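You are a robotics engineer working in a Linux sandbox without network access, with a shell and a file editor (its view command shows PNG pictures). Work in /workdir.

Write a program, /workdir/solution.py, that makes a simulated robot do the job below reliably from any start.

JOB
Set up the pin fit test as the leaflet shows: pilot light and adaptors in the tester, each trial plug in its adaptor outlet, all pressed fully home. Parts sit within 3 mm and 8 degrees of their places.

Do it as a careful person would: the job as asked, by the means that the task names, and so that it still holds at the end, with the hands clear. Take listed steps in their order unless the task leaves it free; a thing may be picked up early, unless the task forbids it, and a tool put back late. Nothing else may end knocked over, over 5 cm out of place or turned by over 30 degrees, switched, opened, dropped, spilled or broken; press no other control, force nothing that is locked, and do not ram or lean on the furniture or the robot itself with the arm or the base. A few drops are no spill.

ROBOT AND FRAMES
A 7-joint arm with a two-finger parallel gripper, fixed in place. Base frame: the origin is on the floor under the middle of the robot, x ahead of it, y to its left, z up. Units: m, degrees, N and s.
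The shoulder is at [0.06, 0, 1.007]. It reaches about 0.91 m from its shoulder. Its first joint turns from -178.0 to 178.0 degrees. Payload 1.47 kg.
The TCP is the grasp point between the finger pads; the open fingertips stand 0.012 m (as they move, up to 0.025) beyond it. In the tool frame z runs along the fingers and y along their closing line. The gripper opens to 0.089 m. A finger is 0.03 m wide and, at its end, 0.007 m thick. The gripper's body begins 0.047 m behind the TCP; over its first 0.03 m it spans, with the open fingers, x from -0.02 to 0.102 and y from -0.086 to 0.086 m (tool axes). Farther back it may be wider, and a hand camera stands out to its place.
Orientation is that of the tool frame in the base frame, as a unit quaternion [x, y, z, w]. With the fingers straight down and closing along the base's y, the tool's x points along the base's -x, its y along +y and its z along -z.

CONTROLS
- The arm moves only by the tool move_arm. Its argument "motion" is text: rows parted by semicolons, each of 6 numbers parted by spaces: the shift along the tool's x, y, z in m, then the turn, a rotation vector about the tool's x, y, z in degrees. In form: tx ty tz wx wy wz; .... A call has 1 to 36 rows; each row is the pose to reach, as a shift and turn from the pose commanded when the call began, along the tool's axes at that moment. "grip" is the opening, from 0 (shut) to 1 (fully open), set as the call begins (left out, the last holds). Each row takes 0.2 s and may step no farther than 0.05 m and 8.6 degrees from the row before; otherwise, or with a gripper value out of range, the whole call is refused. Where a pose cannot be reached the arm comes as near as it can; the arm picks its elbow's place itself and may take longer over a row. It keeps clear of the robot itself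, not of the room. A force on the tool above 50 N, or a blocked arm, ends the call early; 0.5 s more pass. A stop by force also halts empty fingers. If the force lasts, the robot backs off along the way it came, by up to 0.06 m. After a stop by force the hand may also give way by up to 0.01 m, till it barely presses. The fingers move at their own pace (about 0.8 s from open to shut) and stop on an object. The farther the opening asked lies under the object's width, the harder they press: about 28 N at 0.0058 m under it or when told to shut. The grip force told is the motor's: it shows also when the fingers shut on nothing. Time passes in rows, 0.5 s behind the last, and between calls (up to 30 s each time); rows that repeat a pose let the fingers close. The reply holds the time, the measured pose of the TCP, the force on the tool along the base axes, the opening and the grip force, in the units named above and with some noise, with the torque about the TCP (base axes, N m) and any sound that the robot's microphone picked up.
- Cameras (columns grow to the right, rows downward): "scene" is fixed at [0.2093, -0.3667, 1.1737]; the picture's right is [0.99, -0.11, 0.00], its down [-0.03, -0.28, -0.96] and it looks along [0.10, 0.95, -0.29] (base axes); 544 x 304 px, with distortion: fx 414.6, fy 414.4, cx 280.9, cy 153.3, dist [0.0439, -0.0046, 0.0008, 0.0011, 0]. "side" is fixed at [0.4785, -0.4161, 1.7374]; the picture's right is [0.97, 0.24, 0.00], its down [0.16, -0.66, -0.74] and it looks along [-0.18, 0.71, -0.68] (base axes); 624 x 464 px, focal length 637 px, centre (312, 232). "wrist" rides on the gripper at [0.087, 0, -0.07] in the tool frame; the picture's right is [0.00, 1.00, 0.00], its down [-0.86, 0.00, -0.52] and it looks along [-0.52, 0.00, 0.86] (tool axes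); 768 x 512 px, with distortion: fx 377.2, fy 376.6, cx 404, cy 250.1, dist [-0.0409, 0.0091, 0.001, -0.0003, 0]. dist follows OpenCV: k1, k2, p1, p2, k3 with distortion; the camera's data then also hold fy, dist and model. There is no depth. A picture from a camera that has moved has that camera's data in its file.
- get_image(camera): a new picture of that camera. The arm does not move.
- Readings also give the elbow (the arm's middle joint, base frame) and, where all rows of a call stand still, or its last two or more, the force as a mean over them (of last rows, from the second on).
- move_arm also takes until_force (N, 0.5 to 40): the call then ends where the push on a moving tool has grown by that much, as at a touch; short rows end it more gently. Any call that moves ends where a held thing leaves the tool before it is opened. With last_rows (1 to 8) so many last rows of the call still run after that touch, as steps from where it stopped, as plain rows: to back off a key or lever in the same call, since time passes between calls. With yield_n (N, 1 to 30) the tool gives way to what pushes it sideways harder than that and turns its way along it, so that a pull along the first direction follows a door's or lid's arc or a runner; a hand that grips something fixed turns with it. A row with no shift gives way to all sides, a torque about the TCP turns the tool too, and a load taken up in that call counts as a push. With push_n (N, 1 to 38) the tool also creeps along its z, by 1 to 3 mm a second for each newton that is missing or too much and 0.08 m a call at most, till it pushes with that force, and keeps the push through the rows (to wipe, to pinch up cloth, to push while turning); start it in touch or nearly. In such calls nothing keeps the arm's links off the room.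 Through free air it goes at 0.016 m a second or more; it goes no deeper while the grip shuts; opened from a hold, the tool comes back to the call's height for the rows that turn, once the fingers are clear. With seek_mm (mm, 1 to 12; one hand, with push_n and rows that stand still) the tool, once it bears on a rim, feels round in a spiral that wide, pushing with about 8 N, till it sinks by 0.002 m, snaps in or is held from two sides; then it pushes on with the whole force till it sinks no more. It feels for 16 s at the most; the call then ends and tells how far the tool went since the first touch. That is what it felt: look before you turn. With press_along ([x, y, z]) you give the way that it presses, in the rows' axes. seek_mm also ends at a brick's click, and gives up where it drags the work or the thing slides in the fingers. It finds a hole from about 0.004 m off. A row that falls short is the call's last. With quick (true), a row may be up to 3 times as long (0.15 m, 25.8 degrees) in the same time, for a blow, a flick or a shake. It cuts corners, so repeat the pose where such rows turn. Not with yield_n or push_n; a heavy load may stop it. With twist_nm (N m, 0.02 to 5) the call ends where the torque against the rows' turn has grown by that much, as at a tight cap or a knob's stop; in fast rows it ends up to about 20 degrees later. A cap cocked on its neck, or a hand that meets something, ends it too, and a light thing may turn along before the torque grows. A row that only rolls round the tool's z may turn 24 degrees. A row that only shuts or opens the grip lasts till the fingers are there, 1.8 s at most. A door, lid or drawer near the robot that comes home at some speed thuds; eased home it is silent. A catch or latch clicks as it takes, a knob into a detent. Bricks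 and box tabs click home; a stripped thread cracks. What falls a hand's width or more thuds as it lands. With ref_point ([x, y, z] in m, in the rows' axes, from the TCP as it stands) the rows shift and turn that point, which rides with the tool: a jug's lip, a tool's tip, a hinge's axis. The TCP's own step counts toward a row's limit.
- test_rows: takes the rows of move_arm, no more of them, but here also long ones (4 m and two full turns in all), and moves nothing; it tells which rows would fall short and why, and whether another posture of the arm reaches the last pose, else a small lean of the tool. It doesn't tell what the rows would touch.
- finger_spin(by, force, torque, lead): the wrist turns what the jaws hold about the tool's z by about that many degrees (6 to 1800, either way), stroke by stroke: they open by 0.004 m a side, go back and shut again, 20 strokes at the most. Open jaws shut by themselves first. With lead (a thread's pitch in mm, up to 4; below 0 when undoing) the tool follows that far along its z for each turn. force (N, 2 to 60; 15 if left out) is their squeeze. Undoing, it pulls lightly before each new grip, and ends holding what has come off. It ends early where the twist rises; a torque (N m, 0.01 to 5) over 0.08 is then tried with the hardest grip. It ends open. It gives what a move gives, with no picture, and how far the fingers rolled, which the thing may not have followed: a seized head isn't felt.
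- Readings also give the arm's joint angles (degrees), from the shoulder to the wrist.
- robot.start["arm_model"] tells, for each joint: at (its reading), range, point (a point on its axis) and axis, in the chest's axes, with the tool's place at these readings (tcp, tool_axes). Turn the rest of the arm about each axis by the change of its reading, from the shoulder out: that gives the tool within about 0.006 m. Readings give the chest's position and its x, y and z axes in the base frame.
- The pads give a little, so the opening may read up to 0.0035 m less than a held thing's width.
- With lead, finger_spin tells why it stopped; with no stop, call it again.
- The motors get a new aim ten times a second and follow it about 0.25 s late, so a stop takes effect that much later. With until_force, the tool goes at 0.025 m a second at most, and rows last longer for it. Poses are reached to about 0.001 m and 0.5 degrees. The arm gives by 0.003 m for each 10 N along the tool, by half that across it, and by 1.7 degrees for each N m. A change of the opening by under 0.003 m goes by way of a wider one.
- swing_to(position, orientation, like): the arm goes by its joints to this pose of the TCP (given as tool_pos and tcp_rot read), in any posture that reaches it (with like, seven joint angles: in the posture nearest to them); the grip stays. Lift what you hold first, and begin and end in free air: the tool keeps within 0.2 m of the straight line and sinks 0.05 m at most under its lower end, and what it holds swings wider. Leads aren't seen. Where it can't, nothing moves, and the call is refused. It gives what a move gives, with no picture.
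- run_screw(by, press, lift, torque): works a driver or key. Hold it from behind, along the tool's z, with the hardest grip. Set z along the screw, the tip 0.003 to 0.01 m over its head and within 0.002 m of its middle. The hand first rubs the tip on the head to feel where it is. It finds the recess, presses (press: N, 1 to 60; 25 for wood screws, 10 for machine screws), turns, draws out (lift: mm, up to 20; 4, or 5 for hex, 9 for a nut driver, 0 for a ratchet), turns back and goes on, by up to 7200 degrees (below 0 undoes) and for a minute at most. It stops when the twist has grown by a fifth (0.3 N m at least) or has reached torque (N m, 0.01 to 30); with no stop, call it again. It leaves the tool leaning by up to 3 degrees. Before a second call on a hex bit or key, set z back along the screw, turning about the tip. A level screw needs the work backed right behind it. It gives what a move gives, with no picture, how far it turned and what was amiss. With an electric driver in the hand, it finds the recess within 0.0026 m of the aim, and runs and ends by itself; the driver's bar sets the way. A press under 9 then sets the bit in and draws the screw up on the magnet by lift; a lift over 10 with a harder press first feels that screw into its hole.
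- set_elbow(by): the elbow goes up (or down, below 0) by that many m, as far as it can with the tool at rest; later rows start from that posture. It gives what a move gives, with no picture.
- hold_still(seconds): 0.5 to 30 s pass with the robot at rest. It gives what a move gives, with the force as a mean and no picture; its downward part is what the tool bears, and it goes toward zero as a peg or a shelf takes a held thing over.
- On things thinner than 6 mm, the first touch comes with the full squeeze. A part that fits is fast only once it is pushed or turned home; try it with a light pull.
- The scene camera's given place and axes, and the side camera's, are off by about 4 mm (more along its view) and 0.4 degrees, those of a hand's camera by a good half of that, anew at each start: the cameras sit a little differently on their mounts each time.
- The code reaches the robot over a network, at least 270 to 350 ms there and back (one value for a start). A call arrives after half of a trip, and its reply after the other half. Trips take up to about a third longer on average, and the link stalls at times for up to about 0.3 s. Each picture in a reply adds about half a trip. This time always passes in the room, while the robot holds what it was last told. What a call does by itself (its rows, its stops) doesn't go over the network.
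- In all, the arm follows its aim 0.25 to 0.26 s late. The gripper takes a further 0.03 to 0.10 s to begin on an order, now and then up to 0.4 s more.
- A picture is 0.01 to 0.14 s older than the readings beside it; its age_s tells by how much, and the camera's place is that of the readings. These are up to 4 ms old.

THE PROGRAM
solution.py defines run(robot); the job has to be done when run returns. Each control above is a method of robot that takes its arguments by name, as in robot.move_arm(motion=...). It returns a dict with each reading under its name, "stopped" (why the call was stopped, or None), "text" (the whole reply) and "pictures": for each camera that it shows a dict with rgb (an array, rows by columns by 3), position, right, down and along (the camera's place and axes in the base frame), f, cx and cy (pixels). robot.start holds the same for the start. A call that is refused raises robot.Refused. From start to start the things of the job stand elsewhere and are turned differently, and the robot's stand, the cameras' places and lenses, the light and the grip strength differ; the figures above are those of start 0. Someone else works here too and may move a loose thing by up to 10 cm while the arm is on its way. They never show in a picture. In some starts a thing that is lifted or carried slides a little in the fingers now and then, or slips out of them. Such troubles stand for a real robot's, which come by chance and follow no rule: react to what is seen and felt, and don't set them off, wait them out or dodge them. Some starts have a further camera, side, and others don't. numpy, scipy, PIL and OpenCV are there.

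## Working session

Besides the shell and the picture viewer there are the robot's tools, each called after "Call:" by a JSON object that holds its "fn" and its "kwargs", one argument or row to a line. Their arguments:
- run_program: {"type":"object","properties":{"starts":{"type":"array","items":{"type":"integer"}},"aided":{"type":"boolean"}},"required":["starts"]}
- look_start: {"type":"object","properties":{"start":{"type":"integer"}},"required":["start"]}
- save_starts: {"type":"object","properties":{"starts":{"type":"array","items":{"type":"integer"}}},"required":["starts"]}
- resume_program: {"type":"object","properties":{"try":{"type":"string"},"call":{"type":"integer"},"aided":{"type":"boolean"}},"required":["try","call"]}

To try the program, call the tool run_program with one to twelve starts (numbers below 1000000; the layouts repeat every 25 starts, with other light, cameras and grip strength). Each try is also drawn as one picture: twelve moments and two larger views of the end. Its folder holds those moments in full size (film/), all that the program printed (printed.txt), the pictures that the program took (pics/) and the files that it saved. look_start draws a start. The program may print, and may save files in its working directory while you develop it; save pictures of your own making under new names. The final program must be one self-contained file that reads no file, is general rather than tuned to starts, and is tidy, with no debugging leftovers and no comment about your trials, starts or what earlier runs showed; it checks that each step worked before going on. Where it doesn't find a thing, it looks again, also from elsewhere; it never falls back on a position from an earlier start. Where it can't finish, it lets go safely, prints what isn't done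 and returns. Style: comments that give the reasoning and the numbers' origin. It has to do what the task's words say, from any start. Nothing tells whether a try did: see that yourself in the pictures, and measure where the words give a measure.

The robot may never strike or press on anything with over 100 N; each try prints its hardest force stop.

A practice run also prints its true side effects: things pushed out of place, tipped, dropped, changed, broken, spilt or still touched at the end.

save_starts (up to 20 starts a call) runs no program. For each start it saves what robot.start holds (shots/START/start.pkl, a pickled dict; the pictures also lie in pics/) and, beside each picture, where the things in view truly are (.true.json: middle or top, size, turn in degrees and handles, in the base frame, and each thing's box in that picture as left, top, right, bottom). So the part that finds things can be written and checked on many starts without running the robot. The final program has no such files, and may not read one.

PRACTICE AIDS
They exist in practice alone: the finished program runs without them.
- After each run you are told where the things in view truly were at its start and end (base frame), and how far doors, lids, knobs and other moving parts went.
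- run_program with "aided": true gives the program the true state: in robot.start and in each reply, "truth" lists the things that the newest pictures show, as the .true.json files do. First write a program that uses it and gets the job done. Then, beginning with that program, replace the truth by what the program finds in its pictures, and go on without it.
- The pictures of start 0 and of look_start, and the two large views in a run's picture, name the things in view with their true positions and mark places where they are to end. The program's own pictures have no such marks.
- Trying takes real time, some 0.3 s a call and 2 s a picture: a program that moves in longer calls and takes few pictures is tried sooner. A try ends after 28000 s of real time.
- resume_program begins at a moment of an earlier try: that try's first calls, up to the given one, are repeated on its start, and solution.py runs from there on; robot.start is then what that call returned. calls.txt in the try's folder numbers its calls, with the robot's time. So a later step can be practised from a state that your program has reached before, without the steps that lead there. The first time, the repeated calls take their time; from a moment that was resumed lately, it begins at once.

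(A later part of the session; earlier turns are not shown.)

```bash
cd /workdir; cat src/90_job.py
```

```text
# ---------------------------------------------------------------- the job

class Job(Scene):
    """Takes the parts to their outlets."""

    # The blades slide at 2 to 5 N; the last 4 mm take a firm thumb's push, and snap.
    SLIDING_PUSH, SEATING_PUSH, HARDEST_PUSH = 12, 30, 38

    def __init__(self, arm):
        super().__init__(arm)
        self.held, self.hold = None, None  # the part between the pads, and the tool in its frame

    def planner(self, part, bold=False, loose=None):
        return Planner(self.arm, part.shape, self.kit, self.fixed(), self.loose(part) if loose is None else loose, bold)

    def plan(self, part, goals, loose=None):
        return (self.planner(part, False, loose).plan(part.place, goals, part.shunned)
                or self.planner(part, True, loose).plan(part.place, goals, part.shunned))

    # ------------------------------------------------------------ taking and leaving

    def pick(self, part, stop):
        arm = self.arm
        arm.open_to(stop.opening)
        arm.travel(stop.above, stop.joints, hand(stop.opening), self.airspace())
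        gone = self.missing([self.eye.snap()])
        if gone:
            for other in set(gone) - {part}:
                self.locate(other)
            raise Trouble("planning anew")
        arm.zero_force()
        there = arm.creep(stop.out, 14 * MM) and arm.creep(stop.tool, 6 * MM)
        print("   pick at", ((arm.tool - stop.tool)[:3, 3] / MM).round(1), arm.force.round(1))  # DEBUG
        if there or distance(arm.tool, stop.tool) < 2 * MM:
            arm.open_to(0)
            arm.wait(2)
            print("   gap", round(arm.gap / MM, 1), "of", round(stop.width / MM, 1), arm.force.round(1))  # DEBUG
            if -4 * MM < arm.gap - stop.width < 2 * MM:  # the pads give by up to 3.5 mm
                self.held, self.hold = part, stop.hold
                part.put(None)
                if arm.creep(shifted(stop.tool, 0.018 * UP), 7 * MM, 12):
                    self.lift(stop)
                    return True
                arm.creep(stop.tool, 7 * MM, 15)
                part.put(stop.place)
        self.let_go(stop)
        return False

    def lift(self, stop):
        """Raise the held part over all loose ones. One from near the table's edge is brought inward, where a fall does no harm."""
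        arm, shape, stops = self.arm, self.held.shape, [stop.above]
        middle = carry(inverse(self.kit) @ stop.place, shape.middle)
        inward = self.kit[:3, :3] @ (np.clip(middle, (-1, -0.11, -1), (0.21, 1, 1)) - middle)  # to 8 cm from the edges
        load = hand(stop.width) + shape.solid.at(inverse(stop.hold))
        for share, rise in itertools.product((1, 0.6) if np.linalg.norm(inward) > 0.015 else (), (0, 0.02, 0.045)):
            ends = shifted(arm.tool, share * inward + rise * UP), shifted(stop.above, share * inward)
            path = np.concatenate([np.linspace(arm.tool, ends[0], 12)[1:], np.linspace(*ends, 8)])
            joints, reached = arm.kin.follow(path, np.tile(arm.joints, (len(path), 1)))
            if (reached.all() and np.isfinite(arm.kin.strain(joints)).all()
                    and arm.room(joints, load, self.fixed() + self.loose()).min() > 4 * MM):
                print("   inward", (share * np.linalg.norm(inward) / MM).round(), rise)  # DEBUG
                stops = ends
                break
        if not all(arm.creep(end, 0.025, 8) for end in stops):
            raise Trouble(f"the {self.held.name} met something on its way up")

    def let_go(self, stop):
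        """Open and come away from a part, the way the fingers slide off it."""
        arm = self.arm
        arm.bear(0)
        arm.open_to(stop.opening)
        self.held = None
        moved = (arm.tool - stop.tool)[:3, 3] * [1, 1, 0]
        if arm.tool[2, 3] < stop.out[2, 3]:
            arm.creep(shifted(stop.out, moved), 10.5 * MM, 12)
        arm.creep(shifted(stop.above, moved), 0.03, 12)

    def check_hold(self):
        """The narrowest hold is 15.7 mm, across a plug."""
        if self.arm.gap < 0.01:
            raise Trouble(f"the {self.held.name} slipped")

    def carry_to(self, stop):
        shape = self.held.shape
        self.check_hold()
        self.arm.travel(stop.above, stop.joints, hand(stop.width) + shape.solid.at(inverse(stop.hold)), self.airspace(),
                        carry(inverse(stop.hold), shape.middle))
        self.check_hold()

    def insert(self, stop):
        """Bring the blades into their slots or hole and push them in lightly; tells whether they went in."""
        arm = self.arm
        rim = shifted(stop.place @ stop.hold, BLADE * MM * UP)
        entered = rim[2, 3] - 5 * MM  # well past the slots' chamfers
        arm.zero_force()
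        if not arm.creep(shifted(rim, 2 * MM * UP), 10 * MM) and arm.tool[2, 3] > rim[2, 3] + 6 * MM:
            return False
        arm.creep(pose(rim[:3, :3], np.r_[rim[:2, 3], entered]), 2 * MM)
        print("   touch", ((arm.tool - rim)[:3, 3] / MM).round(1), arm.force.round(1))  # DEBUG
        arm.bear(8, entered)
        if arm.tool[2, 3] > entered + MM:
            print("   borne", ((arm.tool - rim)[:3, 3] / MM).round(1), arm.force.round(1))  # DEBUG
            arm.bear(2)
            arm.push_down(10, 3, seek_mm=3)
            print("   sought", ((arm.tool - rim)[:3, 3] / MM).round(1), arm.force.round(1))  # DEBUG
            if arm.tool[2, 3] > entered + MM:
                return False
        arm.bear(self.SLIDING_PUSH if stop.kind == "outlet" else 4, stop.tool[2, 3] - MM * (stop.kind == "hole"))
        print("   in", ((arm.tool - rim)[:3, 3] / MM).round(1), arm.force.round(1))  # DEBUG
        return arm.tool[2, 3] < entered - MM

    def lay(self, stop):
        """Lower a part till it touches; tells whether that was at about the right height."""
        self.arm.zero_force()
        if self.arm.creep(shifted(stop.tool, 3 * MM * UP), 10 * MM):
            self.arm.creep(shifted(stop.tool, -5 * MM * UP), 1.5 * MM, 1.5)
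        print("   laid", ((self.arm.tool - stop.tool)[:3, 3] / MM).round(1), self.arm.force.round(1))  # DEBUG
        return self.arm.tool[2, 3] < stop.tool[2, 3] + 6 * MM

    def leave_at(self, kind, place, width):
        """Carry the held part over a place, see how it sits in the fingers by now, and leave it there; tells whether that worked."""
        part = self.held
        for looks in range(4):
            place = self.nearest_goal(part, place) if kind == "outlet" else place
            stop = self.planner(part).stop(kind, place, self.hold, width) or self.planner(part, True).stop(kind, place, self.hold, width)
            if stop is None:
                return False
            # After a long carry it may have slid once more.
            near = distance(stop.above, self.arm.tool) < 0.02 and turn_between(stop.above, self.arm.tool) < 20
            self.carry_to(stop)
            if looks and near or looks == 3:
                break
            view = self.eye.snap()
            if kind == "outlet":
                self.follow_tester([view], part.shape.solid.at(view.tool @ inverse(self.hold)))
            self.hold = self.see_in_hand(part, self.hold, view)
        done = self.lay(stop) if kind == "ground" else self.insert(stop)
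        self.check_hold()
        if done:
            part.put(shifted(place, (self.arm.tool - place @ self.hold)[2, 3] * UP * (kind == "outlet")))
            self.let_go(stop)
        else:
            print(f"the {part.name} did not go in")
            self.arm.bear(0)
            self.arm.creep(shifted(self.arm.tool, 0.012 * UP), 7 * MM, 15)
            self.arm.creep(stop.above, 0.03, 15)
        return done

    def transfer(self, part, plan):
        """Take a part as planned and leave it at the plan's place, or failing that where it can be taken anew.

        Tells whether it is now in its outlet."""
        family, take, leave = plan
        print("  plan", part.colour, leave.kind, round(take.width / MM), angle_between(take.tool[:3, 2], -UP).round(), angle_between(leave.tool[:3, 2], -UP).round(), (carry(inverse(self.kit), part.middle()) / MM).round())  # DEBUG
        try:
            taken = self.pick(part, take)
        except NoWay:
            taken = False
        if not taken:
            part.shunned += (family,)
            raise Trouble(f"the fingers did not get hold of the {part.name}")
        places = [(leave.kind, leave.place)] * (3 if leave.kind == "outlet" else 2)
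        for kind, place in itertools.chain(places, self.planner(part).waysides(take.place), [("ground", take.place)]):
            try:
                if self.leave_at(kind, place, take.width):
                    part.shunned += (family,) * (place is not leave.place)
                    return kind == "outlet"
            except NoWay as trouble:
                print(trouble)
        raise Trouble(f"no place to leave the {part.name}")

    def recover(self):
        """After any trouble: set down what is still held, and lift the hand over all loose parts."""
        arm = self.arm
        arm.bear(0)
        if self.held is not None:
            self.held.last, self.held = arm.tool[:3, 3], None
            arm.wait(3)
            if arm.gap > 2.5 * MM:
                self.set_down()
        lowest = hand(arm.gap).at(arm.tool).corners()[:, 2].min()
        lift = self.kit[2, 3] + CEILING * MM + 0.01 - lowest
        if lift > 0:
            arm.creep(shifted(arm.tool, lift * UP), 0.01, 12)

    def set_down(self):
        """Lower whatever hangs in the fingers onto the free strip of board in front of the tester, and open."""
        arm = self.arm
        spots = carry(self.kit, np.array([(x, -85, BOARD_Z) for x in (-75, 75, -45, 45, -105, 105)]) * MM)
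        spot = spots[np.argmax(np.minimum(self.loose().gap_to_points(spots), 0.05))]
        over = pose(arm.tool[:3, :3], np.r_[spot[:2], max(arm.tool[2, 3], spot[2] + 0.14)])
        joints, strain = arm.kin.solve(over)
        if np.isfinite(strain[0]):
            with contextlib.suppress(NoWay):
                arm.travel(over, joints[0], hand(arm.gap) + Boxes.spanning((-30, 30, -30, 30, 0, 70)), self.airspace(), np.zeros(3))
        arm.zero_force()
        arm.creep(pose(arm.tool[:3, :3], np.r_[arm.tool[:2, 3], spot[2] + 0.01]), 4 * MM, 2)
        arm.bear(0)
        arm.open_to(arm.gap + 0.012)

    # ------------------------------------------------------------ with the shut fingertips

    def reach_over(self, points, obstacles):
        """Shut the fingers and bring them over the first point, turned so that they have most room at all of them.

        Returns the tool's pose at the first point, and over it."""
        turns = self.kit[:3, :3] @ leaning((10, 20), range(0, 360, 45), range(0, 360, 15))
        tools = pose(turns[:, None], points - fingertip(0) * turns[:, None, :, 2])
        room = hand(0).clearance(shifted(tools, 1.5 * MM * UP), obstacles, 0.012).reshape(len(turns), -1).min(1)
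        above = shifted(tools[:, 0], max(0.025, self.kit[2, 3] + CEILING * MM + 0.012 - points[0, 2]) * UP)
        joints, strain = self.arm.kin.solve(above)
        cost = (strain + angle_between(turns[:, :, 2], -UP) / 8 + np.where(room > MM, 1 - room / 0.012, np.inf)
                + np.abs(joints - self.arm.joints).max(1) / 300)
        best = cost.argmin()
        if np.isinf(cost[best]):
            raise Trouble("no room for the fingertips")
        self.arm.open_to(0)
        self.arm.travel(above[best], joints[best], hand(0), self.airspace())
        self.arm.zero_force()
        return tools[best, 0], above[best]

    def press(self, part):
        """Press a part home over its blades; tells whether its top came down to the height that it has when home."""
        arm, goal = self.arm, self.nearest_goal(part, part.place)
        home, above = self.reach_over(carry(goal, [[0, 0, part.shape.top]]), self.fixed(part) + self.loose(part))
        floor, seated = shifted(home, -4 * MM * UP), False
        arm.creep(floor, 4.5 * MM)
        print("   press touch", ((arm.tool - home)[:3, 3] / MM).round(1), arm.force.round(1))  # DEBUG
        # A top that is more than 11 mm too high belongs to a part whose blades are not in their slots.
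        if distance(arm.tool, home) < 11 * MM:
            arm.heard = ""
            arm.bear(self.SEATING_PUSH, floor[2, 3])
            print("   pressed", ((arm.tool - home)[:3, 3] / MM).round(1), arm.force.round(1), arm.heard)  # DEBUG
            if "snap" not in arm.heard and arm.tool[2, 3] > floor[2, 3] + MM:
                arm.push_down(self.HARDEST_PUSH, 10)
                print("   hardest", ((arm.tool - home)[:3, 3] / MM).round(1), arm.force.round(1), arm.heard, arm.reply["stopped"])  # DEBUG
            # Before it snaps a part stands 4.5 mm proud; the height is read to about 1.5 mm.
            seated = -2.5 * MM < arm.tool[2, 3] - home[2, 3] < (3.5 if "snap" in arm.heard else 2.4) * MM
        arm.bear(0)
        arm.creep(above, 0.015, 12)
        if seated:
            part.put(goal)
        return seated

    def drag(self, part):
        """Draw a part that lies in a corner into the open, with the fingertips on its top."""
        skin = carry(inverse(self.kit) @ part.place, part.shape.skin)
        on_table = skin[:, 2].min() < (BOARD_Z - 4) * MM
        walls = ((RAISED + PACKS + (BOARD if on_table else Boxes())).at(self.kit) + self.leaflet + self.loose(part)
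                 + bodies(other for other in self.parts if other.home))
        ways = np.arange(0, 56, 5)[:, None] * MM * (bearing(np.arange(0, 360, 10), np.array(0)) @ self.kit[:3, :3].T)[:, None]
        room = part.shape.solid.clearance(shifted(part.place, ways), walls, 0.025).reshape(ways.shape[:2])
        # It may slide along what it touches, but not into it, and stays 25 mm inside the edge of what it lies on.
        ground = (TABLE if on_table else BOARD).at(self.kit)
        inside = np.abs(carry(inverse(ground.frames[0]), part.middle() + ways.reshape(-1, 3))[:, :2]) - ground.halves[0, :2]
        inside = inside.max(1).reshape(room.shape)
        free = np.logical_and.accumulate((room > min(room[0, 0], 0) - 0.7 * MM) & (inside < max(inside[0, 0], -0.025) + MM), 1)
        gain = np.where(free, room - 0.08 * np.linalg.norm(ways, axis=2), -np.inf)
        gain[:, :3] = -np.inf
        if np.isinf(gain.max()):
            raise Trouble(f"no hold and no way out for the {part.name}")
        way = ways.reshape(-1, 3)[gain.argmax()]
        print(f"drawing the {part.name} into the open")
        top = np.r_[part.middle()[:2], self.kit[2, 3] + skin[:, 2].max()]
        tool, above = self.reach_over(np.linspace(top, top + way, 6), self.fixed() + self.loose(part))
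        if not self.arm.creep(shifted(tool, -6 * MM * UP), 3 * MM, 2):
            self.arm.bear(5)
            self.arm.shift(way, 2 * MM, push_n=5)
            self.arm.bear(0)
            part.put(shifted(part.place, way))
        self.arm.creep(shifted(above, (self.arm.tool - tool)[:3, 3] * [1, 1, 0]), 0.015, 12)

    # ------------------------------------------------------------ the steps

    def in_outlet(self, part):
        """A part that stands upright this low over its outlet has its blades in the slots."""
        if part.place is None or not (part.host is None or part.host.home):
            return False
        offset = inverse(self.nearest_goal(part, part.place)) @ part.place
        square = offset[2, 2] > 0.98 and (part.shape is PILOT or offset[0, 0] > 0.96)
        return square and np.linalg.norm(offset[:2, 3]) < 8 * MM and offset[2, 3] < 0.01

    def make_room(self, part):
        """Move aside the loose part that is in the way of the hand or of the part; if none is, the part itself."""
        plan = self.plan(part, self.goals(part), Boxes())
        if plan is None:
            return self.drag(part)
        _, take, leave = plan
        needed = hand(take.opening).at(take.tool) + hand(leave.opening).at(leave.tool) + part.shape.solid.at(leave.place)
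        rivals = [other for other in self.others(part) if other.place is not None and not self.in_outlet(other)]
        if not rivals:
            return self.drag(part)
        blocker = min(rivals, key=lambda other: other.shape.solid.clearance(other.place, needed)[0])
        print(f"moving the {blocker.name} out of the way")
        if self.locate(blocker):
            plan = self.plan(blocker, [])
            return self.transfer(blocker, plan) if plan else self.drag(blocker)

    def bring(self, part):
        """One move of the part towards its outlet; tells whether it is in it now."""
        for other in set(self.missing(self.recent)) - {part}:
            self.locate(other)
        covered = part.shape.solid.clearance(self.goals(part)[0], self.loose(part))[0] < 2 * MM
        plan = None if covered else self.plan(part, self.goals(part))
        if plan is None:
            self.make_room(part)
            return False
        return self.transfer(part, plan)

    def plug_in(self, part):
        """Twelve rounds allow for two changes of hold and a good many mishaps."""
        for _ in range(12):
            try:
                self.recover()
                if not self.locate(part):
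                    return
                if self.in_outlet(part):
                    self.see_tester()
                if (self.in_outlet(part) or self.bring(part)) and self.press(part):
                    part.home = True
                    if part.shape is ADAPTOR:
                        self.see_seated(part)
                    return
            except Trouble as trouble:
                print(trouble)
                if part.home:
                    return

    def doubtful(self):
        """The pilot light and plugs that two last pictures don't show at their places; the plugs vouch for the adaptors."""
        views = self.see_tester()
        scores = {part: self.presence(part, views) for part in self.parts if part.home and part.shape is not ADAPTOR}
        print("   final", [score and round(float(score), 2) for score in scores.values()])  # DEBUG
        return [part for part, score in scores.items() if score is not None and score < 0.2]

    def do(self):
        self.take_stock(self.find_tester())
        for _ in range(2):
            for part in self.parts:
                if not part.home and (part.host is None or part.host.home):
                    print("==", part.name, self.arm.reply["time"])  # DEBUG
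                    self.plug_in(part)
            self.recover()
            for part in self.doubtful():
                part.home = False
            if all(part.home for part in self.parts):
                return


def run(robot):
    job = Job(Arm(robot))
    try:
        job.do()
    except Trouble as trouble:
        print(trouble)
        if job.tester is not None:
            with contextlib.suppress(Trouble):
                job.recover()
    left = [part.name for part in job.parts if not part.home]
    print(f"not done: {', '.join(left)} not pressed home" if left else "all seven parts are pressed home")
```

```bash
cd /workdir; cat src/80_scene.py; cat src/20_kinematics.py src/25_kit.py
```

```text
# ---------------------------------------------------------------- knowing where things are

@dataclasses.dataclass(eq=False)
class Part:
    name: str
    colour: str
    shape: Shape
    host: "Part"              # the adaptor that it plugs into; None for the tester
    outlet: tuple             # mm, in the host's frame
    place: np.ndarray = None  # None while it is not known
    last: np.ndarray = None   # where its middle was last known to be
    merit: float = 0.0        # of the fit that gave the place
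    home: bool = False
    alarms: int = 0           # how often it seemed to have been moved
    shunned: tuple = ()       # families of holds that failed on it

    def middle(self):
        return carry(self.place, self.shape.middle)

    def put(self, place):
        self.place = place
        self.last = self.last if place is None else self.middle()


def leaflet_steps():
    """The parts in the leaflet's order. The adaptors' bodies point to the leaflet, so their second outlets are the far ones."""
    white = Part("white adaptor", "white", ADAPTOR, None, (-OUTLET_STEP, OUTLET_Y, 0))
    black = Part("black adaptor", "black", ADAPTOR, None, (OUTLET_STEP, OUTLET_Y, 0))
    far, near = (0, ADAPTOR_PITCH, ADAPTOR_TOP), (0, 0, ADAPTOR_TOP)
    return [Part("pilot light", "orange", PILOT, None, (0, OUTLET_Y, 0)), white, black,
            Part("blue plug", "blue", PLUG, white, far), Part("green plug", "green", PLUG, black, far),
            Part("yellow plug", "yellow", PLUG, white, near), Part("red plug", "red", PLUG, black, near)]


def firmness(axes, weights):
    """A stiffness for refine: weights along and about three axes. A whole outline in one view weighs about 75."""
    both = np.kron(np.diag([1, 0.015]), axes)  # a turn counts by the way of a point 15 mm out
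    return both @ np.diag(weights) @ both.T


def bodies(parts):
    return sum((part.shape.body.at(part.place) for part in parts if part.place is not None), Boxes())


class Scene:
    """What is known of the kit and the parts, and the looking that keeps it up to date."""

    # (x, y) in the kit's frame in mm; the camera's heading and rise as seen from there; its distance.
    SURVEY = [((0, -18), -90, 55, 0.24), ((0, -18), 180, 55, 0.24), ((-280, -70), -135, 55, 0.28), ((-250, 20), 170, 65, 0.28),
              ((-280, -70), 90, 75, 0.28), ((-230, -50), -40, 55, 0.28), ((0, -120), 90, 70, 0.26), ((0, -18), 0, 55, 0.24),
              ((210, -80), -150, 55, 0.28), ((250, -70), 100, 70, 0.28), ((250, -70), -45, 55, 0.28)]

    def __init__(self, arm):
        self.arm, self.eye, self.kit, self.parts = arm, Eye(arm), None, leaflet_steps()
        self.tester = None  # its own frame: at first the kit's, but it can slide on the board
        self.leaflet = None
        self.recent = []    # the last close pictures

    def others(self, part):
        return [other for other in self.parts if other is not part]

    def fixed(self, but=None):
        return ((GROUND + PACKS + FENCE).at(self.kit) + self.leaflet + TESTER.at(self.tester)
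                + bodies(part for part in self.others(but) if part.home))

    def loose(self, but=None):
        return sum((part.shape.solid.at(part.place) for part in self.others(but) if not part.home and part.place is not None), Boxes())

    def airspace(self):
        """All that a travelling arm keeps clear of."""
        return (FENCE + ANY_PARTS).at(self.kit) + self.leaflet + bodies(self.parts)

    def hiders(self, but):
        return RAISED.at(self.kit) + self.leaflet + bodies(self.others(but))

    def goals(self, part):
        """A plug and the pilot light have like blades, and fit either way round."""
        goal = (self.tester if part.host is None else part.host.place) @ pose(at=np.array(part.outlet) * MM)
        return [goal] if part.shape is ADAPTOR else [goal, goal @ pose(about("z", 180))]

    def nearest_goal(self, part, place):
        return min(self.goals(part), key=lambda goal: turn_between(goal, place))

    def look_from(self, target, heading, rise, span):
        wish = self.kit[:3, :3] @ bearing(heading, rise)
        return self.eye.look(target, span, lambda sides: angle_between(sides, wish) / 12, self.airspace(), self.leaflet)

    def survey(self, turn=0):
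        """Pictures of the whole work place; `turn` moves every viewpoint round by so many degrees."""
        views = [self.look_from(carry(self.kit, np.r_[place, -20] * MM), heading + turn, rise, span)
                 for place, heading, rise, span in self.SURVEY]
        return [view for view in views if view is not None]

    def sightings(self):
        """Rough frames of the tester: from the first pictures, then from higher up, with the arm turned to either side."""
        yield from sorted((spot_tester(View(picture)) for picture in self.arm.robot.start["pictures"].values()), key=lambda found: -found[0])
        first = np.array(self.arm.robot.start["joint angles"])
        for turn in (0, -35, 35, 70, -70):
            for joints in (np.r_[self.arm.joints[0], -25, 0, 95, 0, 70, 0], np.r_[first[0] + turn, -25, 0, 95, 0, 70, 0]):
                self.arm.swing(self.arm.kin.chain(joints[None])[0][0], joints)
            yield spot_tester(self.eye.snap())

    def set_kit(self, kit, shifts=(-0.05, 0.05)):
        """Until the leaflet has been measured, it counts as standing 5 cm to either side."""
        self.kit = self.tester = kit
        self.leaflet = sum((LEAFLET.at(kit @ pose(at=(shift, 0, 0))) for shift in shifts), Boxes())

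    def find_tester(self):
        """Fix the kit's frame and the camera's seat; returns the pictures taken for that."""
        self.arm.open_to(FULL_GAP)
        # The tester's pattern scores about 0.8, and other things under 0.5; its plates have some 150 edge points a picture.
        for score, rough in self.sightings():
            if score < 0.5:
                continue
            self.set_kit(rough)
            view = self.look_from(rough[:3, 3], -90, 60, 0.3)
            score, rough = spot_tester(view) if view is not None else (0, None)
            if score < 0.5:
                continue
            kit, _, count = fit_tester([view], rough, self.eye.slip, free_camera=False)
            print("tester", round(score, 2), count)  # DEBUG
            if count > 60:
                self.set_kit(kit)
                views = [view] + self.survey()
                kit, self.eye.slip, count = fit_tester(views, kit, self.eye.slip)
                self.eye.balance(views, kit)
                self.eye.find_fingers(views)
                self.set_kit(kit, [leaflet_shift(views, kit)])
                print("tester", count, len(views), leaflet_shift(views, kit))  # DEBUG
                return views
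        raise Trouble("the tester was not found")

    def follow_tester(self, views, hiders=Boxes()):
        """Take up a slide of the tester, and of all that is home in it. One picture of its plates gives that to 0.4 mm."""
        frame, _, count = fit_tester(views, self.tester, self.eye.slip, free_camera=False, hiders=hiders + bodies(self.parts))
        seen = inverse(self.tester) @ frame
        slide = pose(about("z", np.degrees(np.arctan2(seen[1, 0], seen[0, 0]))), seen[:3, 3] * [1, 1, 0])
        print("   tester", count, (seen[:3, 3] / MM).round(1), np.degrees(spin_vector(slide[:3, :3]))[2].round(1))  # DEBUG
        way = np.linalg.norm(slide[:3, 3]) + OUTLET_STEP * MM * abs(slide[1, 0])  # of the outer outlets
        if count >= 18 and abs(seen[2, 3]) < 2 * MM and 1.3 * MM < way < 12 * MM:
            move = self.tester @ slide @ inverse(self.tester)
            self.tester = move @ self.tester
            for part in self.parts:
                if part.home:
                    part.put(move @ part.place)

    def see_tester(self):
        """Two pictures of the tester and all that is in it."""
        views = [self.look_from(carry(self.tester, [0, 0, 0.03]), heading, 42, 0.24) for heading in (-130, -50)]
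        views = [view for view in views if view is not None]
        if views:
            self.follow_tester(views)
        return views

    def accept(self, part, score, place):
        # White is also the colour of plates, leaflet and glare, so chance fits reach higher there.
        if score < (0.42 if part.colour == "white" else 0.32):
            return False
        part.put(place)
        part.merit = score
        return True

    def close_views(self, part, centre, count, views=()):
        """More close pictures of a place, from well different sides; low ones show the blades under the pilot light."""
        views = list(views)

        def dislike(sides):
            cost = np.abs(np.degrees(np.arcsin(sides[:, 2])) - (28 if part.shape is PILOT else 45)) / 12
            return cost + sum(np.maximum(0, 75 - angle_between(sides, view.eye - centre)) / 15 for view in views)

        for _ in range(count):
            view = self.eye.look(centre, 0.175, dislike, self.airspace(), self.hiders(part))
            if view is not None:
                views.append(view)
        return views

    def inspect(self, part, centre):
        """Look closely for the part at a place; tells whether it is there. A doubtful fit gets a third picture."""
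        self.recent = self.close_views(part, centre, 2)
        score, place = fit_near(part.shape, part.colour, self.recent, centre, self.kit, self.hiders(part))
        if score > 0.2 and (score < 0.45 or part.shape is PILOT):
            centre = carry(place, part.shape.middle)
            self.recent = self.close_views(part, centre, 1, self.recent)
            score, place = fit_near(part.shape, part.colour, self.recent, centre, self.kit, self.hiders(part))
        return self.accept(part, score, place)

    def candidates(self, part, views):
        """Fits of the part where the views show its colour, the best first: (merit, pose, middle)."""
        fits = []
        for _, centre in spot(part.shape, part.colour, views, self.kit, bodies(self.others(part)), 7 if part.colour == "black" else 3):
            score, place = fit_near(part.shape, part.colour, views, centre, self.kit, self.hiders(part))
            fits.append((score, place, centre if score < 0.2 else carry(place, part.shape.middle)))
            if score > 0.47:
                break
        return sorted(fits, key=lambda fit: -fit[0])

    def take_stock(self, views):
        """The plugs and the pilot light come first: they are the easiest to tell, and then don't lure the adaptors' fits."""
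        for part in sorted(self.parts, key=lambda part: part.shape is ADAPTOR):
            for score, place, centre in self.candidates(part, views)[:1]:
                if not self.accept(part, score, place):
                    self.inspect(part, centre)

    def locate(self, part):
        """Get the part's place from close pictures: where it was, else round there, else anywhere."""
        if part.place is not None and self.inspect(part, part.middle()):
            return True
        part.put(None)
        if part.last is not None:
            print(f"looking round for the {part.name}")
            ground = np.r_[part.last[:2], self.kit[2, 3] - 0.02]
            views = [self.look_from(ground, heading, 62, 0.27) for heading in (-150, -30, 90)]
            fits = self.candidates(part, [view for view in views if view is not None])
            if fits and self.inspect(part, fits[0][2]):
                return True
        for turn in (40, -50):
            print(f"looking everywhere for the {part.name}")
            if any(self.inspect(part, centre) for _, _, centre in self.candidates(part, self.survey(turn))[:3]):
                return True
        return False

    def presence(self, part, views):
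        """The best merit of the part within a millimetre or two of its place, of the views that show that place from near."""
        hiders, scores = self.hiders(part), []
        for view in views:
            ring = part.middle() + 0.012 * ball(14)
            if np.linalg.norm(view.eye - part.middle()) < 0.3 and np.mean(view.sees(view.project(ring)) & ~hiders.hide(view.eye, ring)) > 0.7:
                near = refine(part.shape, part.colour, [view], part.place[None], (2, 1.5), hiders, stiffness=firmness(np.eye(3), [10] * 6))
                scores.append(merit(part.shape, part.colour, [view], near, hiders)[0])
        return max(scores, default=None)

    def missing(self, views):
        """The loose parts that the views show to have left their places; one that keeps seeming so is just hard to see."""
        scores = {part: self.presence(part, views) for part in self.parts if not part.home and part.place is not None and part.alarms < 3}
        print("   presence", [(part.colour, round(float(score), 2), round(float(part.merit), 2)) for part, score in scores.items() if score is not None])  # DEBUG
        gone = [part for part, score in scores.items() if score is not None and score < 0.45 * part.merit]
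        for part in gone:
            print(f"the {part.name} may have been moved")
            part.alarms += 1
        return gone

    def see_in_hand(self, part, hold, view):
        """The hold as a picture shows it. The pads centre and square the part, but it can slide and pivot between them."""
        view.clear[:] = 1
        shape, hiders = part.shape, fingers(self.arm.gap + 3 * MM).at(view.tool)
        pad = pose(at=(0, 0, fingertip(self.arm.gap) - 0.008))
        # Along the line of sight one picture tells little, so the guesses spread only across it.
        sight = unit(pad[:3, 3] - self.eye.seat[:3, 3])
        slides = np.array([(*np.cross(sight, [0, way * MM, 0]), 0, np.radians(turn), 0)
                           for way in (0, -3, 3, -6, 6, -10, 10, -15, 15) for turn in (0, -7, 7, -14, 14, -22, 22, -32, 32)])
        guesses = view.tool @ nudged(pad, slides) @ inverse(pad) @ inverse(hold)
        poses = refine(shape, part.colour, [view], guesses, (3, 2.5, 2, 1.5, 1), hiders, 100, firmness(view.tool[:3, :3], [3, 40, 3, 300, 3, 300]))
        score = merit(shape, part.colour, [view], poses, hiders)
        if shape is PLUG:  # its top alone makes a good fit, even where a side shows beyond it
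            score *= 1 - spill(shape, part.colour, view, poses, hiders)
        best = np.argmax(score - 0.012 * unlike(shape, poses, guesses[0]) / MM)
        place = poses[best]
        if shape is PILOT:
            # Only the blades tell how the round body is turned; their edges count in pixels, against a mild doubt of large turns.
            turns = np.arange(-24, 25.0)
            twins = place @ pose(about("z", turns))
            share, seen = support(shape, part.colour, [view], twins, hiders, (PIN,), 80)
            place = twins[np.argmax((share * seen)[:, 0] - 0.02 * turns ** 2)]
        print("   in hand", score[best].round(2), score[0].round(2), ((inverse(view.tool) @ (place - guesses[0]))[:3, 3] / MM).round(1), np.degrees(spin_vector(view.tool[:3, :3].T @ place[:3, :3] @ guesses[0, :3, :3].T @ view.tool[:3, :3])).round(1))  # DEBUG
        return inverse(place) @ view.tool

    def see_seated(self, part):
        """Take up how a seated adaptor is turned: its blades have a degree or two of play, and the far outlet is 34 mm out."""
        views = self.close_views(part, part.middle(), 2)
        if views:
            flat = firmness(self.kit[:3, :3], [40, 40, 3000, 3000, 3000, 10])
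            seen = refine(part.shape, part.colour, views, part.place[None], (2, 1.5, 1), self.hiders(part), stiffness=flat)[0]
            print("   seated", ((inverse(part.place) @ seen)[:3, 3] / MM).round(1), np.degrees(spin_vector((inverse(part.place) @ seen)[:3, :3])).round(1))  # DEBUG
            part.put(seen)


# ---------------------------------------------------------------- the arm's joints

class Kinematics:
    """Forward and inverse kinematics from robot.start["arm_model"], for many poses at once."""

    SWIVELS = (0, 25, -25, 50, -50)  # joint 3: the elbow stays up, and leans only where that helps
    LIMIT_MARGIN = 7                 # degrees kept from each joint's end
    LEAST_BEND = 36                  # joint 4: the arm is straight at 23; at 36 some 4 mm of reach are left

    def __init__(self, start):
        model = start["arm_model"]
        chest = pose(np.array(start["chest axes"]).T, start["chest position"])
        self.zero, self.range = np.array(model["at"]), np.array(model["range"])
        self.points = carry(chest, model["point"])
        self.axes = unit(np.array(model["axis"]) @ chest[:3, :3].T)
        self.tool = chest @ pose(Rotation.from_matrix(np.array(model["tool_axes"]).T).as_matrix(), model["tcp"])
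        self.shoulder = self.points[0]

    def chain(self, joints):
        """Tool poses, and a point on and the direction of each joint's axis."""
        frame, points, axes = pose(at=np.zeros((len(joints), 3))), [], []
        for point, axis, angle in zip(self.points, self.axes, np.radians(joints - self.zero).T):
            points.append(frame[:, :3, :3] @ point + frame[:, :3, 3])
            axes.append(frame[:, :3, :3] @ axis)
            rot = spin(angle[:, None] * axis)
            frame = frame @ pose(rot, point - rot @ point)
        return frame @ self.tool, np.stack(points, 1), np.stack(axes, 1)

    def follow(self, targets, joints, rounds=12):
        """Joints near the given ones, joint 3 kept, that reach the targets, and whether they do."""
        joints, free = np.array(joints, float), [0, 1, 3, 4, 5, 6]
        busy = np.arange(len(joints))
        for _ in range(rounds):
            tool, points, axes = self.chain(joints[busy])
            # A radian is weighed as 0.3 m, about the lever of the wrist.
            error = np.c_[targets[busy, :3, 3] - tool[:, :3, 3],
                          0.3 * spin_vector(targets[busy, :3, :3] @ np.swapaxes(tool[:, :3, :3], 1, 2))]
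            lever = np.concatenate([np.cross(axes, tool[:, None, :3, 3] - points), 0.3 * axes], 2)[:, free]
            step = np.linalg.solve(lever @ np.swapaxes(lever, 1, 2) + 1e-4 * np.eye(6), lever @ error[..., None])[..., 0]
            step *= np.minimum(1, 0.6 / np.maximum(np.abs(step).max(1, keepdims=True), 1e-9))
            joints[np.ix_(busy, free)] += np.degrees(step)
            busy = busy[np.linalg.norm(error, axis=1) > 0.7 * MM]
            if not len(busy):
                break
        reached = np.ones(len(joints), bool)
        reached[busy] = False
        return joints, reached

    def strain(self, joints):
        """How awkward postures are: 0 is at ease, infinite is not allowed."""
        margin = np.minimum(joints - self.range[:, 0], self.range[:, 1] - joints).min(1)
        bend = joints[:, 3]
        cost = (np.abs(joints[:, 2]) / 100 + np.maximum(0, 20 - margin) / 20 + np.maximum(0, 50 - bend) / 20
                + np.maximum(0, bend - 145) / 20          # folded up, the hand comes near the arm's foot
                + np.maximum(0, 25 - np.abs(joints[:, 5])) / 20  # joints 5 and 7 line up at 0
                + np.maximum(0, np.abs(joints[:, 4]) - 70) / 60)
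        allowed = (margin > self.LIMIT_MARGIN) & (bend > self.LEAST_BEND) & (bend < 162) & (np.abs(joints[:, 4]) < 125)
        return np.where(allowed, cost, np.inf)

    def solve(self, targets):
        """The easiest posture for each target and its strain."""
        targets = targets.reshape(-1, 4, 4)
        best, least = np.zeros((len(targets), 7)), np.full(len(targets), np.inf)
        wrist = targets[:, :3, 3] - 0.25 * targets[:, :3, 2] - self.shoulder
        heading = np.degrees(np.arctan2(wrist[:, 1], wrist[:, 0]))
        for swivel in self.SWIVELS:
            todo = np.nonzero((least > abs(swivel) / 100 + 0.3) & (np.linalg.norm(wrist, axis=1) < 0.75))[0]
            if not len(todo):
                break
            seed = np.tile([0.0, 20, swivel, 90, 0, 70, 0], (len(todo), 1))
            seed[:, 0] = heading[todo] - 0.6 * swivel
            roll = np.swapaxes(self.chain(seed)[0][:, :3, :3], 1, 2) @ targets[todo, :3, :3]
            seed[:, 6] = np.degrees(np.arctan2(roll[:, 1, 0] - roll[:, 0, 1], roll[:, 0, 0] + roll[:, 1, 1]))
            joints, reached = self.follow(targets[todo], seed, 20)
            joints = (joints + 180) % 360 - 180
            cost = np.where(reached, self.strain(joints), np.inf)
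            better = cost < least[todo]
            best[todo[better]], least[todo[better]] = joints[better], cost[better]
        return best, least


# ---------------------------------------------------------------- the hand and the kit, in mm

FULL_GAP = 88.9 * MM
CAMERA_SEAT = np.array([87, 0, -70]) * MM


def fingertip(gap):
    """How far the fingertips stand beyond the TCP: they swing on 55 mm links, from 12 mm (open) to 25 mm."""
    lean = 35.5 * MM - (FULL_GAP - gap) / 2
    return np.sqrt((55 * MM) ** 2 - lean ** 2) - 30 * MM


def mirrored(*ranges):
    return [(x0, x1, side * y0, side * y1, z0, z1) for x0, x1, y0, y1, z0, z1 in ranges for side in (-1, 1)]


def fingers(gap, closing_to=None):
    """The fingers in the tool's frame; with `closing_to`, all that they sweep on the way to that gap."""
    inner, outer = (closing_to or gap) / 2 / MM, gap / 2 / MM
    tip, back = fingertip(closing_to or gap) / MM, fingertip(gap) / MM
    return Boxes.spanning(*mirrored((-15, 15, inner, outer + 8.5, back - 42, tip),         # pad
                                    (-11, 11, inner + 7, outer + 15, back - 45, tip - 12),  # its back plate
                                    (-20, 20, inner + 1, outer + 20, -60, tip - 39)))       # its joint


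def palm(gap):
    """The rest of the hand: outer links, body, wrist, and the camera on its stalk."""
    half, tip = gap / 2 / MM, fingertip(gap) / MM
    return Boxes.spanning(*mirrored((-10, 10, half + 10, half + 31, -60, tip - 47),
                                    (-10, 10, half + 10, min(half + 50, 87), -95, tip - 57)),
                          (-24, 24, -53, 53, -77, -47), (-39, 39, -53, 53, -150, -77), (-46, 46, -46, 46, -300, -150),
                          (68, 108, -17, 17, -105, -61), (30, 90, -7, 7, -133, -90))


def hand(gap):
    return fingers(gap) + palm(gap)


# The kit's frame: origin in the middle of the tester's top, x to the right as one reads the
# leaflet, y towards the leaflet, z up. Tester, rests and leaflet stand on or against the work board.
TABLE_Z, BOARD_Z, REST_Z = -48.3, -36.3, -18.3
RESTS = [(-214, -166, -41, 35), (166, 214, -41, 35), (-247, -137, -119, -91), (128, 238, -119, -91), (-20, 20, -137, -103)]
REST_HOLES = [(-190, -20), (190, -20), (-225, -105), (-160, -105), (150, -105), (215, -105), (0, -120)]
PLATES = [(-87, -45, -37, 35), (-21, 21, -37, 1), (45, 87, -37, 35)]  # white, on the tester's top
OUTLET_Y, OUTLET_STEP, PIN_HALF_SPAN = -18, 66, 6.35
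TESTER = Boxes.spanning((-100, 100, -50, 46, -40, 0))
RAISED = TESTER + Boxes.spanning(*[(*rest, -40, REST_Z) for rest in RESTS])
BOARD, TABLE = Boxes.spanning((-260, 260, -155, 55, -60, BOARD_Z)), Boxes.spanning((-600, 295, -192, 400, -90, TABLE_Z))
GROUND = RAISED + BOARD + Boxes.spanning((-1500, 1500, -260, 900, -200, TABLE_Z))
PACKS = Boxes.spanning((-412, -348, -128, 55, -60, TABLE_Z + 20))  # three small packs lie in a row left of the board
HOLES = Boxes.spanning(*[(x - 9, x + 9, y - 5, y + 5, BOARD_Z, REST_Z + 1) for x, y in REST_HOLES],
                       *[(x - 15, x + 15, OUTLET_Y - 11, OUTLET_Y + 11, -18, 1) for x in (-OUTLET_STEP, 0, OUTLET_STEP)])
LEAFLET_PLANE, LEAFLET_ENDS = pose(about("x", 60), np.array([0, 52, TABLE_Z]) * MM), (-168, 255)
LEAFLET = Boxes.spanning((*LEAFLET_ENDS, -4, 308, -6, 1)).at(LEAFLET_PLANE)
# The hand stays in front of the leaflet's back and near the board: what stands farther off isn't known.
FENCE = Boxes.spanning((500, 900, -260, 900, -200, 500), (-1500, 900, 290, 900, -200, 500))
# A loose part may be moved at any time, so the hand travels over the height of the tallest, an adaptor on end.
CEILING = BOARD_Z + 68
ANY_PARTS = Boxes.spanning((-1500, 1500, -260, 900, -200, CEILING))
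```

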